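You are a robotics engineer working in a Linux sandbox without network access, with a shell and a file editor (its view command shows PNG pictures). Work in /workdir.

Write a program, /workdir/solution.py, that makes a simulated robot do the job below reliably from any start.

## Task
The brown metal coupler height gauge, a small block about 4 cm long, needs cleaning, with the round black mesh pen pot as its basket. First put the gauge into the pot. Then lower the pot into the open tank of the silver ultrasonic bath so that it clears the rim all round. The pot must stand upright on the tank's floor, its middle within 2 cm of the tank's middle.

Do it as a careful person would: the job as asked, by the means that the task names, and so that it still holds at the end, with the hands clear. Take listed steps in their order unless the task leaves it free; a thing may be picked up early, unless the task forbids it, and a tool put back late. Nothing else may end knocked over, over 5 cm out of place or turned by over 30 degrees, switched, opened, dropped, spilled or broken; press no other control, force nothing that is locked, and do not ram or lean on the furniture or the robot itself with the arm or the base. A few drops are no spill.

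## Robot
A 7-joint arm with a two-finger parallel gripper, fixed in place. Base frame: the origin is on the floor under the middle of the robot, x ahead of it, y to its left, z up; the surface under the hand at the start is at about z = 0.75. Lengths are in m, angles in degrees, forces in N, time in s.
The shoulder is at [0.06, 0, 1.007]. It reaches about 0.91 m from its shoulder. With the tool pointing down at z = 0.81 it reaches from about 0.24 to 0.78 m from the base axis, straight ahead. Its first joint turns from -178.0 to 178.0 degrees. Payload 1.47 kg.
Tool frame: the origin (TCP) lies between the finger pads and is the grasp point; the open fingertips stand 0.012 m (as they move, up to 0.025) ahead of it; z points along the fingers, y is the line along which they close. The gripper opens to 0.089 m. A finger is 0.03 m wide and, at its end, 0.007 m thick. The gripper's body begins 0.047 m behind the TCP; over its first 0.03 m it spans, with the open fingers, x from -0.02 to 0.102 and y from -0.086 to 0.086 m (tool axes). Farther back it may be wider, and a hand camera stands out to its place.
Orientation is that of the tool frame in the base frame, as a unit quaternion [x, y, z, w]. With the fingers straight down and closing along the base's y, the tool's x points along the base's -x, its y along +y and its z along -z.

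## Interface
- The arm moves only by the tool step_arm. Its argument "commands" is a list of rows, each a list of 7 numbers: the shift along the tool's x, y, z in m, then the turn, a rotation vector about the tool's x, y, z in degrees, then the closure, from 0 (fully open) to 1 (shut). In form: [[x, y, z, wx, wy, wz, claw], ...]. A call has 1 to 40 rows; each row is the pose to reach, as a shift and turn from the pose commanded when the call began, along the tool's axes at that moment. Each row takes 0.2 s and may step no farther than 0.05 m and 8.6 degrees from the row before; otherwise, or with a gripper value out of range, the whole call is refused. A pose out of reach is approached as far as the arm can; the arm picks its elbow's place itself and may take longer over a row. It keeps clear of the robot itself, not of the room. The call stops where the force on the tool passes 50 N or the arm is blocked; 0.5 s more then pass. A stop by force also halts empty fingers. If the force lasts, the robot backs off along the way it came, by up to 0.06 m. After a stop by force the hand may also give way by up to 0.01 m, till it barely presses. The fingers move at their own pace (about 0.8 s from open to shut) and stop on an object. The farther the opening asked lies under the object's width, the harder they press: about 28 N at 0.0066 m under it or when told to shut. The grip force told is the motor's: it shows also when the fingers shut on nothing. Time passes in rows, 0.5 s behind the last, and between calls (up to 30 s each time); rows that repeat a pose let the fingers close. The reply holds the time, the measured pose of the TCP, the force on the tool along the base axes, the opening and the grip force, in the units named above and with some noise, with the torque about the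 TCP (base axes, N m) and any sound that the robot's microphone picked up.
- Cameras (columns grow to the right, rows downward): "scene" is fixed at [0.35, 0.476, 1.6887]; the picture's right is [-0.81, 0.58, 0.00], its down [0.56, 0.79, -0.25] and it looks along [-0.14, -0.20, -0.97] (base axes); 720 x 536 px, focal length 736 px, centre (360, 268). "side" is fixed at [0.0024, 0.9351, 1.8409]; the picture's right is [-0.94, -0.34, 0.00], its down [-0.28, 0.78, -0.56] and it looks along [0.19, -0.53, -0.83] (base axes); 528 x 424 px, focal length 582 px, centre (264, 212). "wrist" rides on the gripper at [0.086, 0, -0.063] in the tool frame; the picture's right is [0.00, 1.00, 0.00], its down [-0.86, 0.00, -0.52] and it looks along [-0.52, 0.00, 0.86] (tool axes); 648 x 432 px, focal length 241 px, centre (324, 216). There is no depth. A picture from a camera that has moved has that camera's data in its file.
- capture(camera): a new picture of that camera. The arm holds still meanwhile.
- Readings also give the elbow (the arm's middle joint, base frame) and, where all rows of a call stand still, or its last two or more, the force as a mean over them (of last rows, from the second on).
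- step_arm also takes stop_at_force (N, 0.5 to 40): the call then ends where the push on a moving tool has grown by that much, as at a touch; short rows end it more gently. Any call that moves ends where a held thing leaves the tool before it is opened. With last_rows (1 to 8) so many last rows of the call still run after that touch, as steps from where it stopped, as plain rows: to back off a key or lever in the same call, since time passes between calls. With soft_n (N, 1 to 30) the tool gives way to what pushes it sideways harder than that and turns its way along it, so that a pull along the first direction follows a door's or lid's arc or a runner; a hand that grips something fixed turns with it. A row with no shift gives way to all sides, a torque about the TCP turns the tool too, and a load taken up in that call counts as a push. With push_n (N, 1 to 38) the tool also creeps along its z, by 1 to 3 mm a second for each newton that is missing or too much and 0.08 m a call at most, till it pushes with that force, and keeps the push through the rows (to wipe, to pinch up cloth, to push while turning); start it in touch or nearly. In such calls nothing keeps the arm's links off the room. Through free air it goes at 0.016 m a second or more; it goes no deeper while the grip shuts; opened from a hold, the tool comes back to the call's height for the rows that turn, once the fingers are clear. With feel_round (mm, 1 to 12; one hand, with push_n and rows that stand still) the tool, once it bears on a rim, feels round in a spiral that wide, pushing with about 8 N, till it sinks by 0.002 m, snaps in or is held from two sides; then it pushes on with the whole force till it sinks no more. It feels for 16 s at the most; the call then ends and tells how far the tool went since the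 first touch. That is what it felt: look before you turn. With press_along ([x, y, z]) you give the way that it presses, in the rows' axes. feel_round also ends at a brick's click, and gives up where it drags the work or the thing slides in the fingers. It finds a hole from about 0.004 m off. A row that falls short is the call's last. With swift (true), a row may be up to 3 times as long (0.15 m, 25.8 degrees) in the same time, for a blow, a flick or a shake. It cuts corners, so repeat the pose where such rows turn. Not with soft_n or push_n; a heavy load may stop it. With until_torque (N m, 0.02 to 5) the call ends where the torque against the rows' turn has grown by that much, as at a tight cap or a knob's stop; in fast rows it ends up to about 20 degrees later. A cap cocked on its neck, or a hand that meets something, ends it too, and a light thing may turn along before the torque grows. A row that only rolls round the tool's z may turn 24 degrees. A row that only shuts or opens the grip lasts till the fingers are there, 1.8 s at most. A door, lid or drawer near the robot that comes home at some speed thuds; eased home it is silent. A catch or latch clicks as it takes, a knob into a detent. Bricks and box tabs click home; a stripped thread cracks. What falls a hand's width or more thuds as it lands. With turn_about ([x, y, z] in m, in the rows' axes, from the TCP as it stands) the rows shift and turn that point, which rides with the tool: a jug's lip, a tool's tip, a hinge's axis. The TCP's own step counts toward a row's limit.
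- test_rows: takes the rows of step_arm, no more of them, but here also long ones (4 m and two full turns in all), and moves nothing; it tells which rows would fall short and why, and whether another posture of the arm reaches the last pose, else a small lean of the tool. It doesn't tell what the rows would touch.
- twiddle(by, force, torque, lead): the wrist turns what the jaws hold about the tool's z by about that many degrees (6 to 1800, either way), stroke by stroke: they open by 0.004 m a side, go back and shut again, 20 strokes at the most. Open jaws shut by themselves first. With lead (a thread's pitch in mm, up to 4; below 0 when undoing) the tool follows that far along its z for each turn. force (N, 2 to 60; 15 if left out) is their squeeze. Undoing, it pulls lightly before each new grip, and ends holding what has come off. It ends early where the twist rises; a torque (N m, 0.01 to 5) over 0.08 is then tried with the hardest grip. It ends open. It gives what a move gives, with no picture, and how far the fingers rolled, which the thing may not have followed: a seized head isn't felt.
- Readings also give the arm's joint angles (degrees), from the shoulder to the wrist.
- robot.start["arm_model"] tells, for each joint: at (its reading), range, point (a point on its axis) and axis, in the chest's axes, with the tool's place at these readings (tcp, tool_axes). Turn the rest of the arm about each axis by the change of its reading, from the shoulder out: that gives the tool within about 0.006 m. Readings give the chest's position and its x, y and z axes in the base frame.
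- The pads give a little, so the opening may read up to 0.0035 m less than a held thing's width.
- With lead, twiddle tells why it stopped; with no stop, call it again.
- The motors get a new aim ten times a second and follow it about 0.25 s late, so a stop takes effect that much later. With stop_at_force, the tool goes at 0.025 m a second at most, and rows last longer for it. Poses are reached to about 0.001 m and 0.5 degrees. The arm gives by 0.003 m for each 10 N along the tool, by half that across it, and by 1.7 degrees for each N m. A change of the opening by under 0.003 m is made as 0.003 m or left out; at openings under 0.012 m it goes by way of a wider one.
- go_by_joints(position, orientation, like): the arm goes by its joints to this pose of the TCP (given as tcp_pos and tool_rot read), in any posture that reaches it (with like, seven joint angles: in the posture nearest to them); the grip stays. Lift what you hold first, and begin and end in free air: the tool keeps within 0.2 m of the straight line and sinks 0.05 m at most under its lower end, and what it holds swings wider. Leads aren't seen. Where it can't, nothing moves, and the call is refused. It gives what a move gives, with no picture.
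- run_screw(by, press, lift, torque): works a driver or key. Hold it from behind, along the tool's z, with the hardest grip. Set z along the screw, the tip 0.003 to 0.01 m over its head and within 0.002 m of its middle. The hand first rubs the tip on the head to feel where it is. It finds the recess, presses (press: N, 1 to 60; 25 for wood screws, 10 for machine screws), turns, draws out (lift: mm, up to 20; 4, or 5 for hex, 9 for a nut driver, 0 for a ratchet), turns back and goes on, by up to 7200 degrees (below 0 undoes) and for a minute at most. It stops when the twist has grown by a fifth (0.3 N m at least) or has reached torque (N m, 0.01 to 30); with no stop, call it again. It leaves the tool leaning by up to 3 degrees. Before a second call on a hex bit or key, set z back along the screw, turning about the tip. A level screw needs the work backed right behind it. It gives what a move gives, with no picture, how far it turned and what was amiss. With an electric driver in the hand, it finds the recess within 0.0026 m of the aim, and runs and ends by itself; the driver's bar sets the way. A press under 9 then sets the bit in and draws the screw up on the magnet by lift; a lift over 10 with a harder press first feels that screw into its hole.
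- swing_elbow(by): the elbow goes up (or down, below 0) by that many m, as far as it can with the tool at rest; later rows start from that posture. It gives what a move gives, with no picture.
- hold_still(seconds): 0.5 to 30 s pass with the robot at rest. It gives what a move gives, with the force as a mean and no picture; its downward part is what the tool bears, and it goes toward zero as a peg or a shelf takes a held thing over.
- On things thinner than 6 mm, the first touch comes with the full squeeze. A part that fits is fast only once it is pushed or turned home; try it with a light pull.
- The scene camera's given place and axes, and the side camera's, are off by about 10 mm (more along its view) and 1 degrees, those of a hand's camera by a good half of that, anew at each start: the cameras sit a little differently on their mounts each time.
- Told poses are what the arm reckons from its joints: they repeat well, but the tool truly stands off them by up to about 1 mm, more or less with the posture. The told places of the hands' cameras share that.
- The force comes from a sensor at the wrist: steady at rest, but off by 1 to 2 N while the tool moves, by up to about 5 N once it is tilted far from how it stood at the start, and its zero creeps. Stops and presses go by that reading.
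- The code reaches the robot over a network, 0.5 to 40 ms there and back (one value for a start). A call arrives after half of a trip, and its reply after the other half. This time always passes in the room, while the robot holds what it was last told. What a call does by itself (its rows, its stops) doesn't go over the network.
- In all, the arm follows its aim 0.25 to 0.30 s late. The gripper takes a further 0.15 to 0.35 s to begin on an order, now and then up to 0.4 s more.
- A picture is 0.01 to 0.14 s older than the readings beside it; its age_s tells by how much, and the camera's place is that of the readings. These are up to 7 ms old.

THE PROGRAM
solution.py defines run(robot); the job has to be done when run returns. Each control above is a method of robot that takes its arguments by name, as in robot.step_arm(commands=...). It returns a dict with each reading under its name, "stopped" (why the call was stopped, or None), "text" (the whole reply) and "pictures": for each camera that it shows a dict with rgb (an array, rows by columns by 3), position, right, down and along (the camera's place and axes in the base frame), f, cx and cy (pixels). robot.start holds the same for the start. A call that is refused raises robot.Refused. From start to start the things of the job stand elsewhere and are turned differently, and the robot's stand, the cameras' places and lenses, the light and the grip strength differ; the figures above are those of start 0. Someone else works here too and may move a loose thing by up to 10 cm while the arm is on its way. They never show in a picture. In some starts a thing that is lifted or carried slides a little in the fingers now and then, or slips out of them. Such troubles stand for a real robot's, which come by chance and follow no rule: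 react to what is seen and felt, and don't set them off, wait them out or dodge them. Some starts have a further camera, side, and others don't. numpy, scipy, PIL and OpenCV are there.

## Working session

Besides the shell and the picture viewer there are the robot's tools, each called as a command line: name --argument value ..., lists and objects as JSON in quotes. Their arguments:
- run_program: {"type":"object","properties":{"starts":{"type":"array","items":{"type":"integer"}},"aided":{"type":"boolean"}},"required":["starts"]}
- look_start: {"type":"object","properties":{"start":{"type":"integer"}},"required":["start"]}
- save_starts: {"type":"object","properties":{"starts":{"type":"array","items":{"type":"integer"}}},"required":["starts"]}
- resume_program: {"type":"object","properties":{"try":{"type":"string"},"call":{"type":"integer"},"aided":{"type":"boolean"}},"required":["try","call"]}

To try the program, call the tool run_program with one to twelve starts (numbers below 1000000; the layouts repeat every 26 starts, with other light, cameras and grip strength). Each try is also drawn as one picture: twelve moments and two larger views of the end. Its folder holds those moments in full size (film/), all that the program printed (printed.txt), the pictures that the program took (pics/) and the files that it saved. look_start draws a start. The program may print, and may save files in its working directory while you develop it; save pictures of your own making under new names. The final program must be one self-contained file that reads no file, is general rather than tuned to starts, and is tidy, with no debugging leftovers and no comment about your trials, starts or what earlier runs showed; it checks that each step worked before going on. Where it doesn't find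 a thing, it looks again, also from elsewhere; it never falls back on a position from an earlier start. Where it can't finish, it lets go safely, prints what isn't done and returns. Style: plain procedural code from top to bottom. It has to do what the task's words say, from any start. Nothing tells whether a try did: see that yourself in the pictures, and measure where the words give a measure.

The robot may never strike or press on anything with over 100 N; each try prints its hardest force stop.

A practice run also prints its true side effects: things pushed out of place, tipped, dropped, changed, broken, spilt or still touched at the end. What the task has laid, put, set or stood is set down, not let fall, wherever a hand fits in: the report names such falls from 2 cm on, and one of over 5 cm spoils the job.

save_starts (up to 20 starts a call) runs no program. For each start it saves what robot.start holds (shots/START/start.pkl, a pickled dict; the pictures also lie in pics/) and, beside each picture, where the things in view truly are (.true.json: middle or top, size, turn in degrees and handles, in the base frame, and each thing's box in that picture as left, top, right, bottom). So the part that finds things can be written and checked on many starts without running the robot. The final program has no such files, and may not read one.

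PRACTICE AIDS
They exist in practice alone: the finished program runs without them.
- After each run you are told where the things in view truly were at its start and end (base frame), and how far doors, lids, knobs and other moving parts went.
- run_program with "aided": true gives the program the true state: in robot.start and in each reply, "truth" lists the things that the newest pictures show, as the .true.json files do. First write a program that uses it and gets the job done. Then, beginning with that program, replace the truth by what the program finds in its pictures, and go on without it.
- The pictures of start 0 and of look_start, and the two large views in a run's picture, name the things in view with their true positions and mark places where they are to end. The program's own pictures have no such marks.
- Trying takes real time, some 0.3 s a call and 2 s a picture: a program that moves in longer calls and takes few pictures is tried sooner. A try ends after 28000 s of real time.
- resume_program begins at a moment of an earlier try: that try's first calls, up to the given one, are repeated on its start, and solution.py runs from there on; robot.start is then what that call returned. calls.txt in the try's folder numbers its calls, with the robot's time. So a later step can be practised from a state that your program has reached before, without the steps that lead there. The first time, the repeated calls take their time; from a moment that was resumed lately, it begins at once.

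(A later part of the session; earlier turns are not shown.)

View /tmp/sheet054.png

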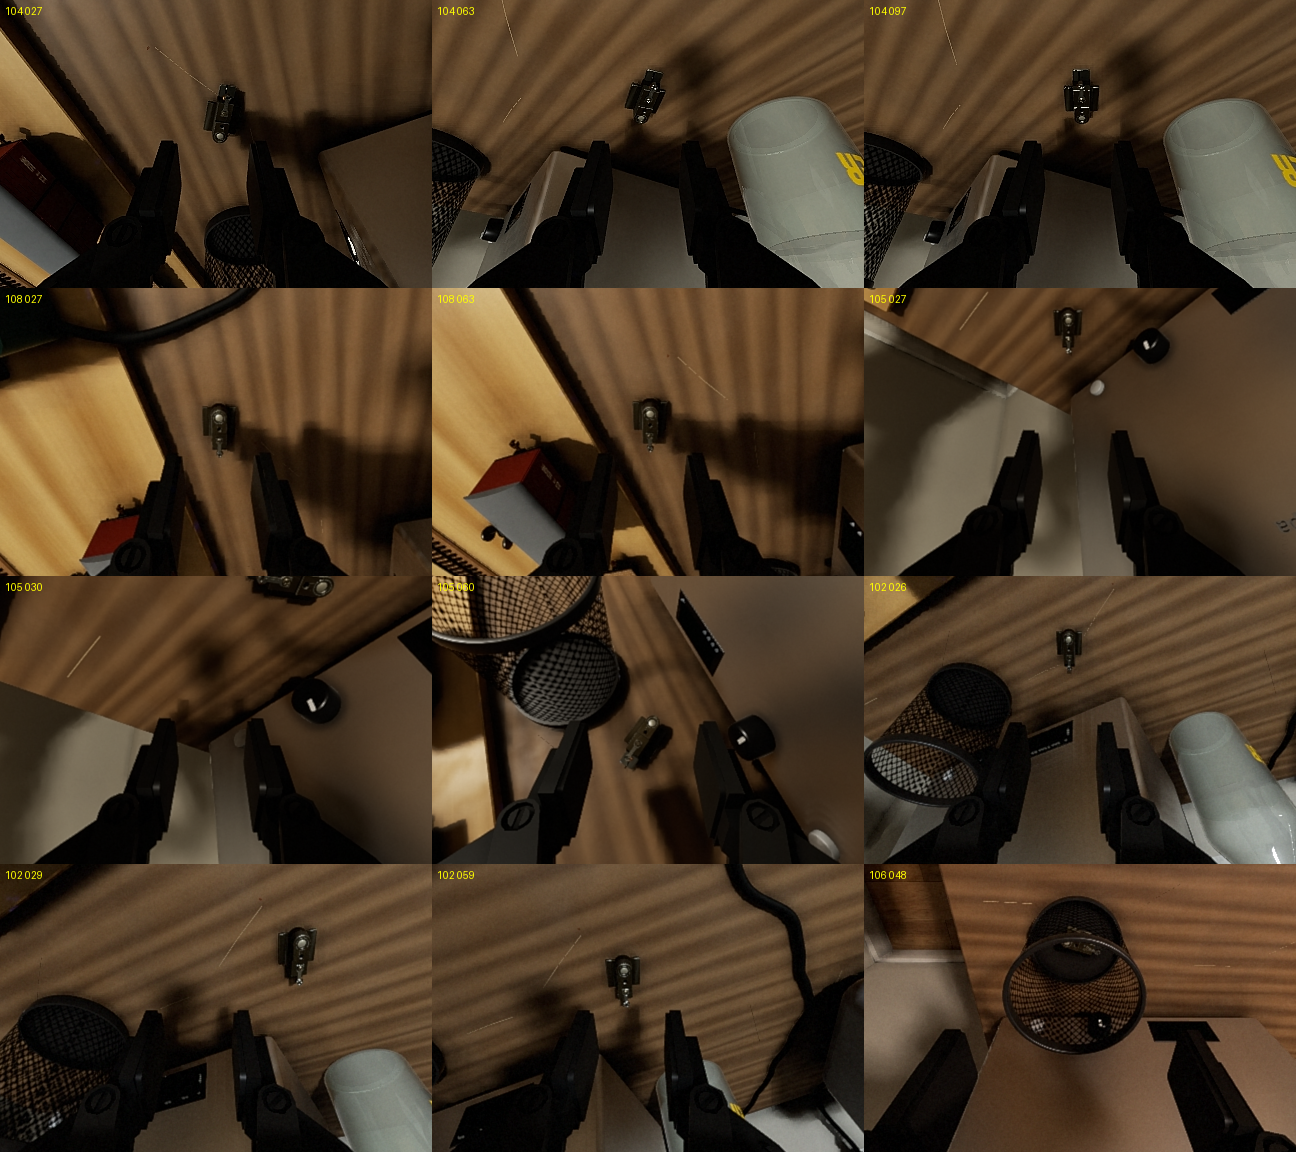

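```bash
cd /workdir && cp solution.py /workdir/final_02475ada.py && cat > solution.py <<'E'
def run(robot):
    s = robot.start
    print("stopped:", s["stopped"], "| width", s["gripper_width"], "| tcp", s["tcp_pos"])
    print([part for part in s["text"].split("\n") if "sound" in part or "thud" in part])
E
```

```text
(no output)
```

resume_program --try "054_start104" --call 24

```text
start 104: the program ran to its end; ended at 45 s after 0 calls; force stops 0; side effects: none; picture: runs/055_start104/film.png
truly, at the start (base frame, m): brown height gauge middle [0.241, 0.53, 0.756], turned 62.0 degrees; pen pot middle [0.22, 0.393, 0.799], turned -4.0 degrees; bath top [0.395, 0.358, 0.81], turned -84.0 degrees; goods van middle [0.11, 0.52, 0.787], turned -90.0 degrees; flat wagon middle [0.11, 0.37, 0.772], turned -90.0 degrees; wheelset middle [0.044, 0.474, 0.768], turned -102.0 degrees; wheelset middle [0.034, 0.415, 0.768], turned -59.0 degrees; wheelset middle [0.036, 0.492, 0.768], turned -86.0 degrees; ultrasonic bath timer knob middle [0.303, 0.314, 0.782], turned to 0.0 degrees (shut 0.0, open 270.0); direction slider middle [0.051, 0.71, 0.815], slid to 0.018 (shut 0.0, open 0.018); open wagon middle [-0.04, 0.63, 0.785], turned -90.0 degrees; ultrasonic bath middle [0.395, 0.358, 0.84], turned -84.0 degrees; throttle power key middle [0.091, 0.72, 0.81], slid to -0.0 (shut 0.0, open 0.002); ultrasonic bath power button middle [0.316, 0.254, 0.776], slid to -0.0 (shut 0.0, open 0.002); wash bottle middle [0.429, 0.605, 0.855], turned 180.0 degrees; track rubber middle [-0.18, 0.41, 0.76], turned -75.0 degrees
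truly, at the end (base frame, m): brown height gauge middle [0.314, 0.569, 0.756], turned 115.0 degrees; pen pot middle [0.22, 0.393, 0.799], turned -4.0 degrees; bath top [0.395, 0.358, 0.81], turned -84.0 degrees; goods van middle [0.11, 0.52, 0.787], turned -90.0 degrees; goods van axle middle [0.11, 0.546, 0.768], turned to -0.0 degrees (shut 0.0, open 360.0); goods van axle middle [0.11, 0.494, 0.768], turned to -0.0 degrees (shut 0.0, open 360.0); wash bottle middle [0.429, 0.605, 0.855], turned 180.0 degrees; wheelset middle [0.044, 0.474, 0.768], turned -102.0 degrees; flat wagon middle [0.11, 0.37, 0.772], turned -90.0 degrees; wheelset middle [0.036, 0.492, 0.768], turned -86.0 degrees; throttle cord middle [0.375, 0.691, 0.761]; ultrasonic bath timer knob middle [0.303, 0.314, 0.782], turned to 0.0 degrees (shut 0.0, open 270.0); wheelset middle [0.034, 0.415, 0.768], turned -59.0 degrees; ultrasonic bath middle [0.395, 0.358, 0.84], turned -84.0 degrees; throttle power key middle [0.091, 0.72, 0.81], slid to -0.0 (shut 0.0, open 0.002); direction slider middle [0.051, 0.71, 0.815], slid to 0.018 (shut 0.0, open 0.018)
truly, parts that move: ultrasonic bath timer knob turns from 0 (shut) to 270 (open) degrees: 0 at the start, 0 to 0 on the way, 0 at the end; direction slider slides from 0 (shut) to 18 (open) mm: 18 at the start, 18 to 18 on the way, 18 at the end; throttle power key slides from 0 (shut) to 2 (open) mm: -0 at the start, -0 to -0 on the way, -0 at the end; ultrasonic bath power button slides from 0 (shut) to 2 (open) mm: -0 at the start, -0 to -0 on the way, -0 at the end; label printer power button slides from 0 (shut) to 2 (open) mm: -0 at the start, -0 to -0 on the way, -0 at the end; goods van axle turns from 0 (shut) to 360 (open) degrees: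 -0 at the start, -0 to -0 on the way, -0 at the end; goods van axle turns from 0 (shut) to 360 (open) degrees: -0 at the start, -0 to -0 on the way, -0 at the end
stopped: None | width 0.0 | tcp [0.2373, 0.5284, 0.7794]
[]
```

resume_program --try "054_start104" --call 54

```text
start 104: the program ran to its end; ended at 107 s after 0 calls; force stops 0; side effects: gauge is still touched; picture: runs/056_start104/film.png
truly, at the start (base frame, m): brown height gauge middle [0.241, 0.53, 0.756], turned 62.0 degrees; pen pot middle [0.22, 0.393, 0.799], turned -4.0 degrees; bath top [0.395, 0.358, 0.81], turned -84.0 degrees; goods van middle [0.11, 0.52, 0.787], turned -90.0 degrees; flat wagon middle [0.11, 0.37, 0.772], turned -90.0 degrees; wheelset middle [0.044, 0.474, 0.768], turned -102.0 degrees; wheelset middle [0.034, 0.415, 0.768], turned -59.0 degrees; wheelset middle [0.036, 0.492, 0.768], turned -86.0 degrees; ultrasonic bath timer knob middle [0.303, 0.314, 0.782], turned to 0.0 degrees (shut 0.0, open 270.0); direction slider middle [0.051, 0.71, 0.815], slid to 0.018 (shut 0.0, open 0.018); open wagon middle [-0.04, 0.63, 0.785], turned -90.0 degrees; ultrasonic bath middle [0.395, 0.358, 0.84], turned -84.0 degrees; throttle power key middle [0.091, 0.72, 0.81], slid to -0.0 (shut 0.0, open 0.002); ultrasonic bath power button middle [0.316, 0.254, 0.776], slid to -0.0 (shut 0.0, open 0.002); wash bottle middle [0.429, 0.605, 0.855], turned 180.0 degrees; track rubber middle [-0.18, 0.41, 0.76], turned -75.0 degrees
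truly, at the end (base frame, m): brown height gauge middle [0.214, 0.397, 0.863], turned 130.0 degrees; pen pot middle [0.22, 0.393, 0.799], turned -4.0 degrees; bath top [0.395, 0.358, 0.81], turned -84.0 degrees; flat wagon middle [0.11, 0.37, 0.772], turned -90.0 degrees; ultrasonic bath timer knob middle [0.303, 0.314, 0.782], turned to 0.0 degrees (shut 0.0, open 270.0); ultrasonic bath middle [0.395, 0.358, 0.84], turned -84.0 degrees; goods van middle [0.11, 0.52, 0.787], turned -90.0 degrees; ultrasonic bath power button middle [0.316, 0.254, 0.776], slid to -0.0 (shut 0.0, open 0.002); wheelset middle [0.034, 0.415, 0.768], turned -59.0 degrees; wheelset middle [0.044, 0.474, 0.768], turned -102.0 degrees; wheelset middle [0.036, 0.492, 0.768], turned -86.0 degrees; wash bottle middle [0.429, 0.605, 0.855], turned 180.0 degrees; ultrasonic bath cord middle [0.525, 0.507, 0.779]; throttle power key middle [0.091, 0.72, 0.81], slid to -0.0 (shut 0.0, open 0.002); throttle cord middle [0.375, 0.691, 0.761]; direction slider middle [0.051, 0.71, 0.815], slid to 0.018 (shut 0.0, open 0.018)
truly, parts that move: ultrasonic bath timer knob turns from 0 (shut) to 270 (open) degrees: 0 at the start, 0 to 0 on the way, 0 at the end; direction slider slides from 0 (shut) to 18 (open) mm: 18 at the start, 18 to 18 on the way, 18 at the end; throttle power key slides from 0 (shut) to 2 (open) mm: -0 at the start, -0 to -0 on the way, -0 at the end; ultrasonic bath power button slides from 0 (shut) to 2 (open) mm: -0 at the start, -0 to -0 on the way, -0 at the end; goods van axle turns from 0 (shut) to 360 (open) degrees: -0 at the start, -0 to -0 on the way, -0 at the end; goods van axle turns from 0 (shut) to 360 (open) degrees: -0 at the start, -0 to -0 on the way, -0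 at the end; label printer power button slides from 0 (shut) to 2 (open) mm: -0 at the start, -0 to -0 on the way, -0 at the end; goods van axle turns from 0 (shut) to 360 (open) degrees: -0 at the start, -0 to -0 on the way, -0 at the end
stopped: None | width 0.0097 | tcp [0.2173, 0.3936, 0.893]
[]
```

resume_program --try "054_start106" --call 29

```text
start 106: the program ran to its end; ended at 57 s after 0 calls; force stops 0; side effects: none; picture: runs/057_start106/film.png
truly, at the start (base frame, m): brown height gauge middle [0.302, 0.607, 0.756], turned 83.0 degrees; pen pot middle [0.279, 0.409, 0.799], turned 18.0 degrees; bath top [0.447, 0.465, 0.81], turned -90.0 degrees; flat wagon middle [0.16, 0.42, 0.772], turned -90.0 degrees; ultrasonic bath power button middle [0.357, 0.37, 0.776], slid to -0.0 (shut 0.0, open 0.002); ultrasonic bath timer knob middle [0.351, 0.431, 0.782], turned to 0.0 degrees (shut 0.0, open 270.0); wheelset middle [0.084, 0.465, 0.768], turned -59.0 degrees; wheelset middle [0.094, 0.524, 0.768], turned -102.0 degrees; goods van middle [0.16, 0.57, 0.787], turned -90.0 degrees; ultrasonic bath middle [0.447, 0.465, 0.84], turned -90.0 degrees; wheelset middle [0.086, 0.542, 0.768], turned -86.0 degrees
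truly, at the end (base frame, m): brown height gauge middle [0.278, 0.414, 0.76], turned 71.0 degrees; pen pot middle [0.279, 0.409, 0.799], turned 18.0 degrees; bath top [0.447, 0.465, 0.81], turned -90.0 degrees; ultrasonic bath timer knob middle [0.351, 0.431, 0.782], turned to 0.0 degrees (shut 0.0, open 270.0); ultrasonic bath power button middle [0.357, 0.37, 0.776], slid to -0.0 (shut 0.0, open 0.002); flat wagon middle [0.16, 0.42, 0.772], turned -90.0 degrees; ultrasonic bath middle [0.447, 0.465, 0.84], turned -90.0 degrees; goods van middle [0.16, 0.57, 0.787], turned -90.0 degrees; wheelset middle [0.084, 0.465, 0.768], turned -59.0 degrees; wheelset middle [0.094, 0.524, 0.768], turned -102.0 degrees; wheelset middle [0.086, 0.542, 0.768], turned -86.0 degrees; wash bottle middle [0.479, 0.655, 0.855], turned 180.0 degrees; ultrasonic bath cord middle [0.589, 0.584, 0.774]; throttle cord middle [0.425, 0.741, 0.761]; throttle power key middle [0.141, 0.77, 0.81], slid to -0.0 (shut 0.0, open 0.002); open wagon middle [0.01, 0.68, 0.785], turned -90.0 degrees
truly, parts that move: ultrasonic bath power button slides from 0 (shut) to 2 (open) mm: -0 at the start, -0 to -0 on the way, -0 at the end; ultrasonic bath timer knob turns from 0 (shut) to 270 (open) degrees: 0 at the start, 0 to 0 on the way, 0 at the end; label printer power button slides from 0 (shut) to 2 (open) mm: -0 at the start, -0 to -0 on the way, -0 at the end; throttle power key slides from 0 (shut) to 2 (open) mm: -0 at the start, -0 to -0 on the way, -0 at the end; direction slider slides from 0 (shut) to 18 (open) mm: 18 at the start, 18 to 18 on the way, 18 at the end
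stopped: stopped in row 7: the held thing left the tool; the commanded pose is now the measured one | width 0.0059 | tcp [0.279, 0.4107, 0.8704]
[]
```

resume_program --try "054_start106" --call 42

```text
start 106: the program ran to its end; ended at 85 s after 0 calls; force stops 0; side effects: none; picture: runs/058_start106/film.png
truly, at the start (base frame, m): brown height gauge middle [0.302, 0.607, 0.756], turned 83.0 degrees; pen pot middle [0.279, 0.409, 0.799], turned 18.0 degrees; bath top [0.447, 0.465, 0.81], turned -90.0 degrees; flat wagon middle [0.16, 0.42, 0.772], turned -90.0 degrees; ultrasonic bath power button middle [0.357, 0.37, 0.776], slid to -0.0 (shut 0.0, open 0.002); ultrasonic bath timer knob middle [0.351, 0.431, 0.782], turned to 0.0 degrees (shut 0.0, open 270.0); wheelset middle [0.084, 0.465, 0.768], turned -59.0 degrees; wheelset middle [0.094, 0.524, 0.768], turned -102.0 degrees; goods van middle [0.16, 0.57, 0.787], turned -90.0 degrees; ultrasonic bath middle [0.447, 0.465, 0.84], turned -90.0 degrees; wheelset middle [0.086, 0.542, 0.768], turned -86.0 degrees
truly, at the end (base frame, m): brown height gauge middle [0.277, 0.332, 0.756], turned -72.0 degrees; pen pot middle [0.279, 0.39, 0.799], turned 13.0 degrees; bath top [0.447, 0.465, 0.81], turned -90.0 degrees; ultrasonic bath timer knob middle [0.351, 0.431, 0.782], turned to 0.0 degrees (shut 0.0, open 270.0); ultrasonic bath power button middle [0.357, 0.37, 0.776], slid to -0.0 (shut 0.0, open 0.002); flat wagon middle [0.16, 0.42, 0.772], turned -90.0 degrees; ultrasonic bath middle [0.447, 0.465, 0.84], turned -90.0 degrees; goods van middle [0.16, 0.57, 0.787], turned -90.0 degrees; wheelset middle [0.084, 0.465, 0.768], turned -59.0 degrees; wheelset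 middle [0.094, 0.524, 0.768], turned -102.0 degrees; wheelset middle [0.086, 0.542, 0.768], turned -86.0 degrees; wash bottle middle [0.479, 0.655, 0.855], turned 180.0 degrees; ultrasonic bath cord middle [0.589, 0.584, 0.774]; throttle cord middle [0.425, 0.741, 0.761]; throttle power key middle [0.141, 0.77, 0.81], slid to -0.0 (shut 0.0, open 0.002); open wagon middle [0.01, 0.68, 0.785], turned -90.0 degrees
truly, parts that move: ultrasonic bath power button slides from 0 (shut) to 2 (open) mm: -0 at the start, -0 to -0 on the way, -0 at the end; ultrasonic bath timer knob turns from 0 (shut) to 270 (open) degrees: 0 at the start, 0 to 0 on the way, 0 at the end; throttle power key slides from 0 (shut) to 2 (open) mm: -0 at the start, -0 to -0 on the way, -0 at the end
stopped: stopped in row 8: the held thing left the tool; the commanded pose is now the measured one | width 0.0739 | tcp [0.2778, 0.4101, 0.929]
[]
```

resume_program --try "054_start108" --call 24

```text
start 108: the program ran to its end; ended at 48 s after 0 calls; force stops 0; side effects: none; picture: runs/059_start108/film.png
truly, at the start (base frame, m): brown height gauge middle [0.241, 0.703, 0.756], turned -104.0 degrees; pen pot middle [0.284, 0.395, 0.799], turned -71.0 degrees; bath top [0.444, 0.451, 0.81], turned -90.0 degrees
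truly, at the end (base frame, m): brown height gauge middle [0.238, 0.643, 0.756], turned -109.0 degrees; pen pot middle [0.284, 0.395, 0.799], turned -71.0 degrees; bath top [0.444, 0.451, 0.81], turned -90.0 degrees; goods van axle middle [0.16, 0.646, 0.768], turned to -0.0 degrees (shut 0.0, open 360.0); goods van middle [0.16, 0.62, 0.787], turned -90.0 degrees; throttle power key middle [0.141, 0.82, 0.81], slid to -0.0 (shut 0.0, open 0.002); direction slider middle [0.101, 0.81, 0.815], slid to 0.018 (shut 0.0, open 0.018); wheelset middle [0.086, 0.592, 0.768], turned -86.0 degrees; wheelset middle [0.094, 0.574, 0.768], turned -102.0 degrees; throttle cord middle [0.425, 0.791, 0.761]; label printer power button middle [0.373, 0.875, 0.833], slid to -0.0 (shut 0.0, open 0.002); speed knob middle [0.121, 0.888, 0.818], turned to 0.0 degrees (shut 0.0, open 270.0); wash bottle middle [0.479, 0.705, 0.855], turned 180.0 degrees; open wagon middle [0.01, 0.73, 0.785], turned -90.0 degrees; wheelset middle [0.084, 0.515, 0.768], turned -59.0 degrees; flat wagon middle [0.16, 0.47, 0.772], turned -90.0 degrees
truly, parts that move: ultrasonic bath timer knob turns from 0 (shut) to 270 (open) degrees: 0 at the start, 0 to 0 on the way, 0 at the end; ultrasonic bath power button slides from 0 (shut) to 2 (open) mm: -0 at the start, -0 to -0 on the way, -0 at the end; throttle power key slides from 0 (shut) to 2 (open) mm: -0 at the start, -0 to -0 on the way, -0 at the end; label printer power button slides from 0 (shut) to 2 (open) mm: -0 at the start, -0 to -0 on the way, -0 at the end; direction slider slides from 0 (shut) to 18 (open) mm: 18 at the start, 18 to 18 on the way, 18 at the end; speed knob turns from 0 (shut) to 270 (open) degrees: 0 at the start, 0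 to 0 on the way, 0 at the end; goods van axle turns from 0 (shut) to 360 (open) degrees: -0 at the start, -0 to -0 on the way, -0 at the end
stopped: None | width 0.0 | tcp [0.2424, 0.7047, 0.7812]
[]
```

resume_program --try "054_start102" --call 64

```text
start 102: the program ran to its end; ended at 137 s after 0 calls; force stops 0; side effects: pen pot tipped; pen pot was dropped, not set down; pen pot was let fall 19 cm into its place; picture: runs/060_start102/film.png
truly, at the start (base frame, m): brown height gauge middle [0.344, 0.626, 0.756], turned -30.0 degrees; pen pot middle [0.342, 0.51, 0.799], turned -18.0 degrees; bath top [0.497, 0.515, 0.81], turned -90.0 degrees; flat wagon middle [0.21, 0.47, 0.772], turned -90.0 degrees; wheelset middle [0.134, 0.515, 0.768], turned -59.0 degrees; ultrasonic bath power button middle [0.407, 0.42, 0.776], slid to -0.0 (shut 0.0, open 0.002); wheelset middle [0.144, 0.574, 0.768], turned -102.0 degrees; ultrasonic bath timer knob middle [0.401, 0.481, 0.782], turned to 0.0 degrees (shut 0.0, open 270.0); wheelset middle [0.136, 0.592, 0.768], turned -86.0 degrees; goods van middle [0.21, 0.62, 0.787], turned -90.0 degrees
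truly, at the end (base frame, m): brown height gauge middle [0.289, 0.396, 0.761], turned -97.0 degrees; pen pot middle [0.285, 0.372, 0.791], turned -16.0 degrees; bath top [0.497, 0.515, 0.81], turned -90.0 degrees; ultrasonic bath middle [0.497, 0.515, 0.84], turned -90.0 degrees; ultrasonic bath timer knob middle [0.401, 0.481, 0.782], turned to 0.0 degrees (shut 0.0, open 270.0); ultrasonic bath power button middle [0.407, 0.42, 0.776], slid to -0.0 (shut 0.0, open 0.002); flat wagon middle [0.21, 0.47, 0.772], turned -90.0 degrees; goods van middle [0.21, 0.62, 0.787], turned -90.0 degrees; wash bottle middle [0.529, 0.705, 0.855], turned 180.0 degrees; wheelset middle [0.134, 0.515, 0.768], turned -59.0 degrees; wheelset middle [0.144, 0.574, 0.768], turned -102.0 degrees; wheelset middle [0.136, 0.592, 0.768], turned -86.0 degrees; ultrasonic bath plug middle [0.677, 0.64, 0.86], turned -90.0 degrees; ultrasonic bath cord middle [0.639, 0.634, 0.774]; throttle power key middle [0.191, 0.82, 0.81], slid to -0.0 (shut 0.0, open 0.002); throttle cord middle [0.475, 0.791, 0.761]
truly, parts that move: ultrasonic bath power button slides from 0 (shut) to 2 (open) mm: -0 at the start, -0 to -0 on the way, -0 at the end; ultrasonic bath timer knob turns from 0 (shut) to 270 (open) degrees: 0 at the start, 0 to 0 on the way, 0 at the end; throttle power key slides from 0 (shut) to 2 (open) mm: -0 at the start, -0 to -0 on the way, -0 at the end; direction slider slides from 0 (shut) to 18 (open) mm: 18 at the start, 18 to 18 on the way, 18 at the end; label printer power button slides from 0 (shut) to 2 (open) mm: -0 at the start, -0 to -0 on the way, -0 at the end; speed knob turns from 0 (shut) to 270 (open) degrees: 0 at the start, 0 to 0 on the way, 0 at the end
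stopped: stopped in row 15: the held thing left the tool; the commanded pose is now the measured one | width 0.0736 | tcp [0.3498, 0.5086, 1.0481]
['heard: thud']
```

resume_program --try "054_start102" --call 107

```text
start 102: the program ran to its end; ended at 234 s after 0 calls; force stops 0; side effects: pen pot was dropped, not set down; pen pot was let fall 19 cm into its place; picture: runs/061_start102/film.png
truly, at the start (base frame, m): brown height gauge middle [0.344, 0.626, 0.756], turned -30.0 degrees; pen pot middle [0.342, 0.51, 0.799], turned -18.0 degrees; bath top [0.497, 0.515, 0.81], turned -90.0 degrees; flat wagon middle [0.21, 0.47, 0.772], turned -90.0 degrees; wheelset middle [0.134, 0.515, 0.768], turned -59.0 degrees; ultrasonic bath power button middle [0.407, 0.42, 0.776], slid to -0.0 (shut 0.0, open 0.002); wheelset middle [0.144, 0.574, 0.768], turned -102.0 degrees; ultrasonic bath timer knob middle [0.401, 0.481, 0.782], turned to 0.0 degrees (shut 0.0, open 270.0); wheelset middle [0.136, 0.592, 0.768], turned -86.0 degrees; goods van middle [0.21, 0.62, 0.787], turned -90.0 degrees
truly, at the end (base frame, m): brown height gauge middle [0.341, 0.446, 0.76], turned 98.0 degrees; pen pot middle [0.351, 0.444, 0.799], turned -19.0 degrees; bath top [0.497, 0.515, 0.81], turned -90.0 degrees; goods van middle [0.21, 0.62, 0.787], turned -90.0 degrees; wheelset middle [0.144, 0.574, 0.768], turned -102.0 degrees; wheelset middle [0.136, 0.592, 0.768], turned -86.0 degrees; ultrasonic bath timer knob middle [0.401, 0.481, 0.782], turned to 0.0 degrees (shut 0.0, open 270.0); wash bottle middle [0.529, 0.705, 0.855], turned 180.0 degrees; flat wagon middle [0.21, 0.47, 0.772], turned -90.0 degrees; ultrasonic bath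 middle [0.497, 0.515, 0.84], turned -90.0 degrees; wheelset middle [0.134, 0.515, 0.768], turned -59.0 degrees; throttle cord middle [0.475, 0.791, 0.761]; open wagon middle [0.06, 0.73, 0.785], turned -90.0 degrees; speed knob middle [0.171, 0.888, 0.818], turned to 0.0 degrees (shut 0.0, open 270.0); label printer middle [0.51, 0.91, 0.815], turned -90.0 degrees; ultrasonic bath cord middle [0.639, 0.634, 0.774]
truly, parts that move: ultrasonic bath power button slides from 0 (shut) to 2 (open) mm: -0 at the start, -0 to -0 on the way, -0 at the end; ultrasonic bath timer knob turns from 0 (shut) to 270 (open) degrees: 0 at the start, 0 to 0 on the way, 0 at the end; speed knob turns from 0 (shut) to 270 (open) degrees: 0 at the start, 0 to 0 on the way, 0 at the end
stopped: None | width 0.07 | tcp [0.3063, 0.6453, 0.8914]
[]
```

```bash
cd /workdir && cp final_02475ada.py solution.py && md5sum solution.py
```

```text
02475ada671baedcd1a35857744f2c5a  solution.py
```

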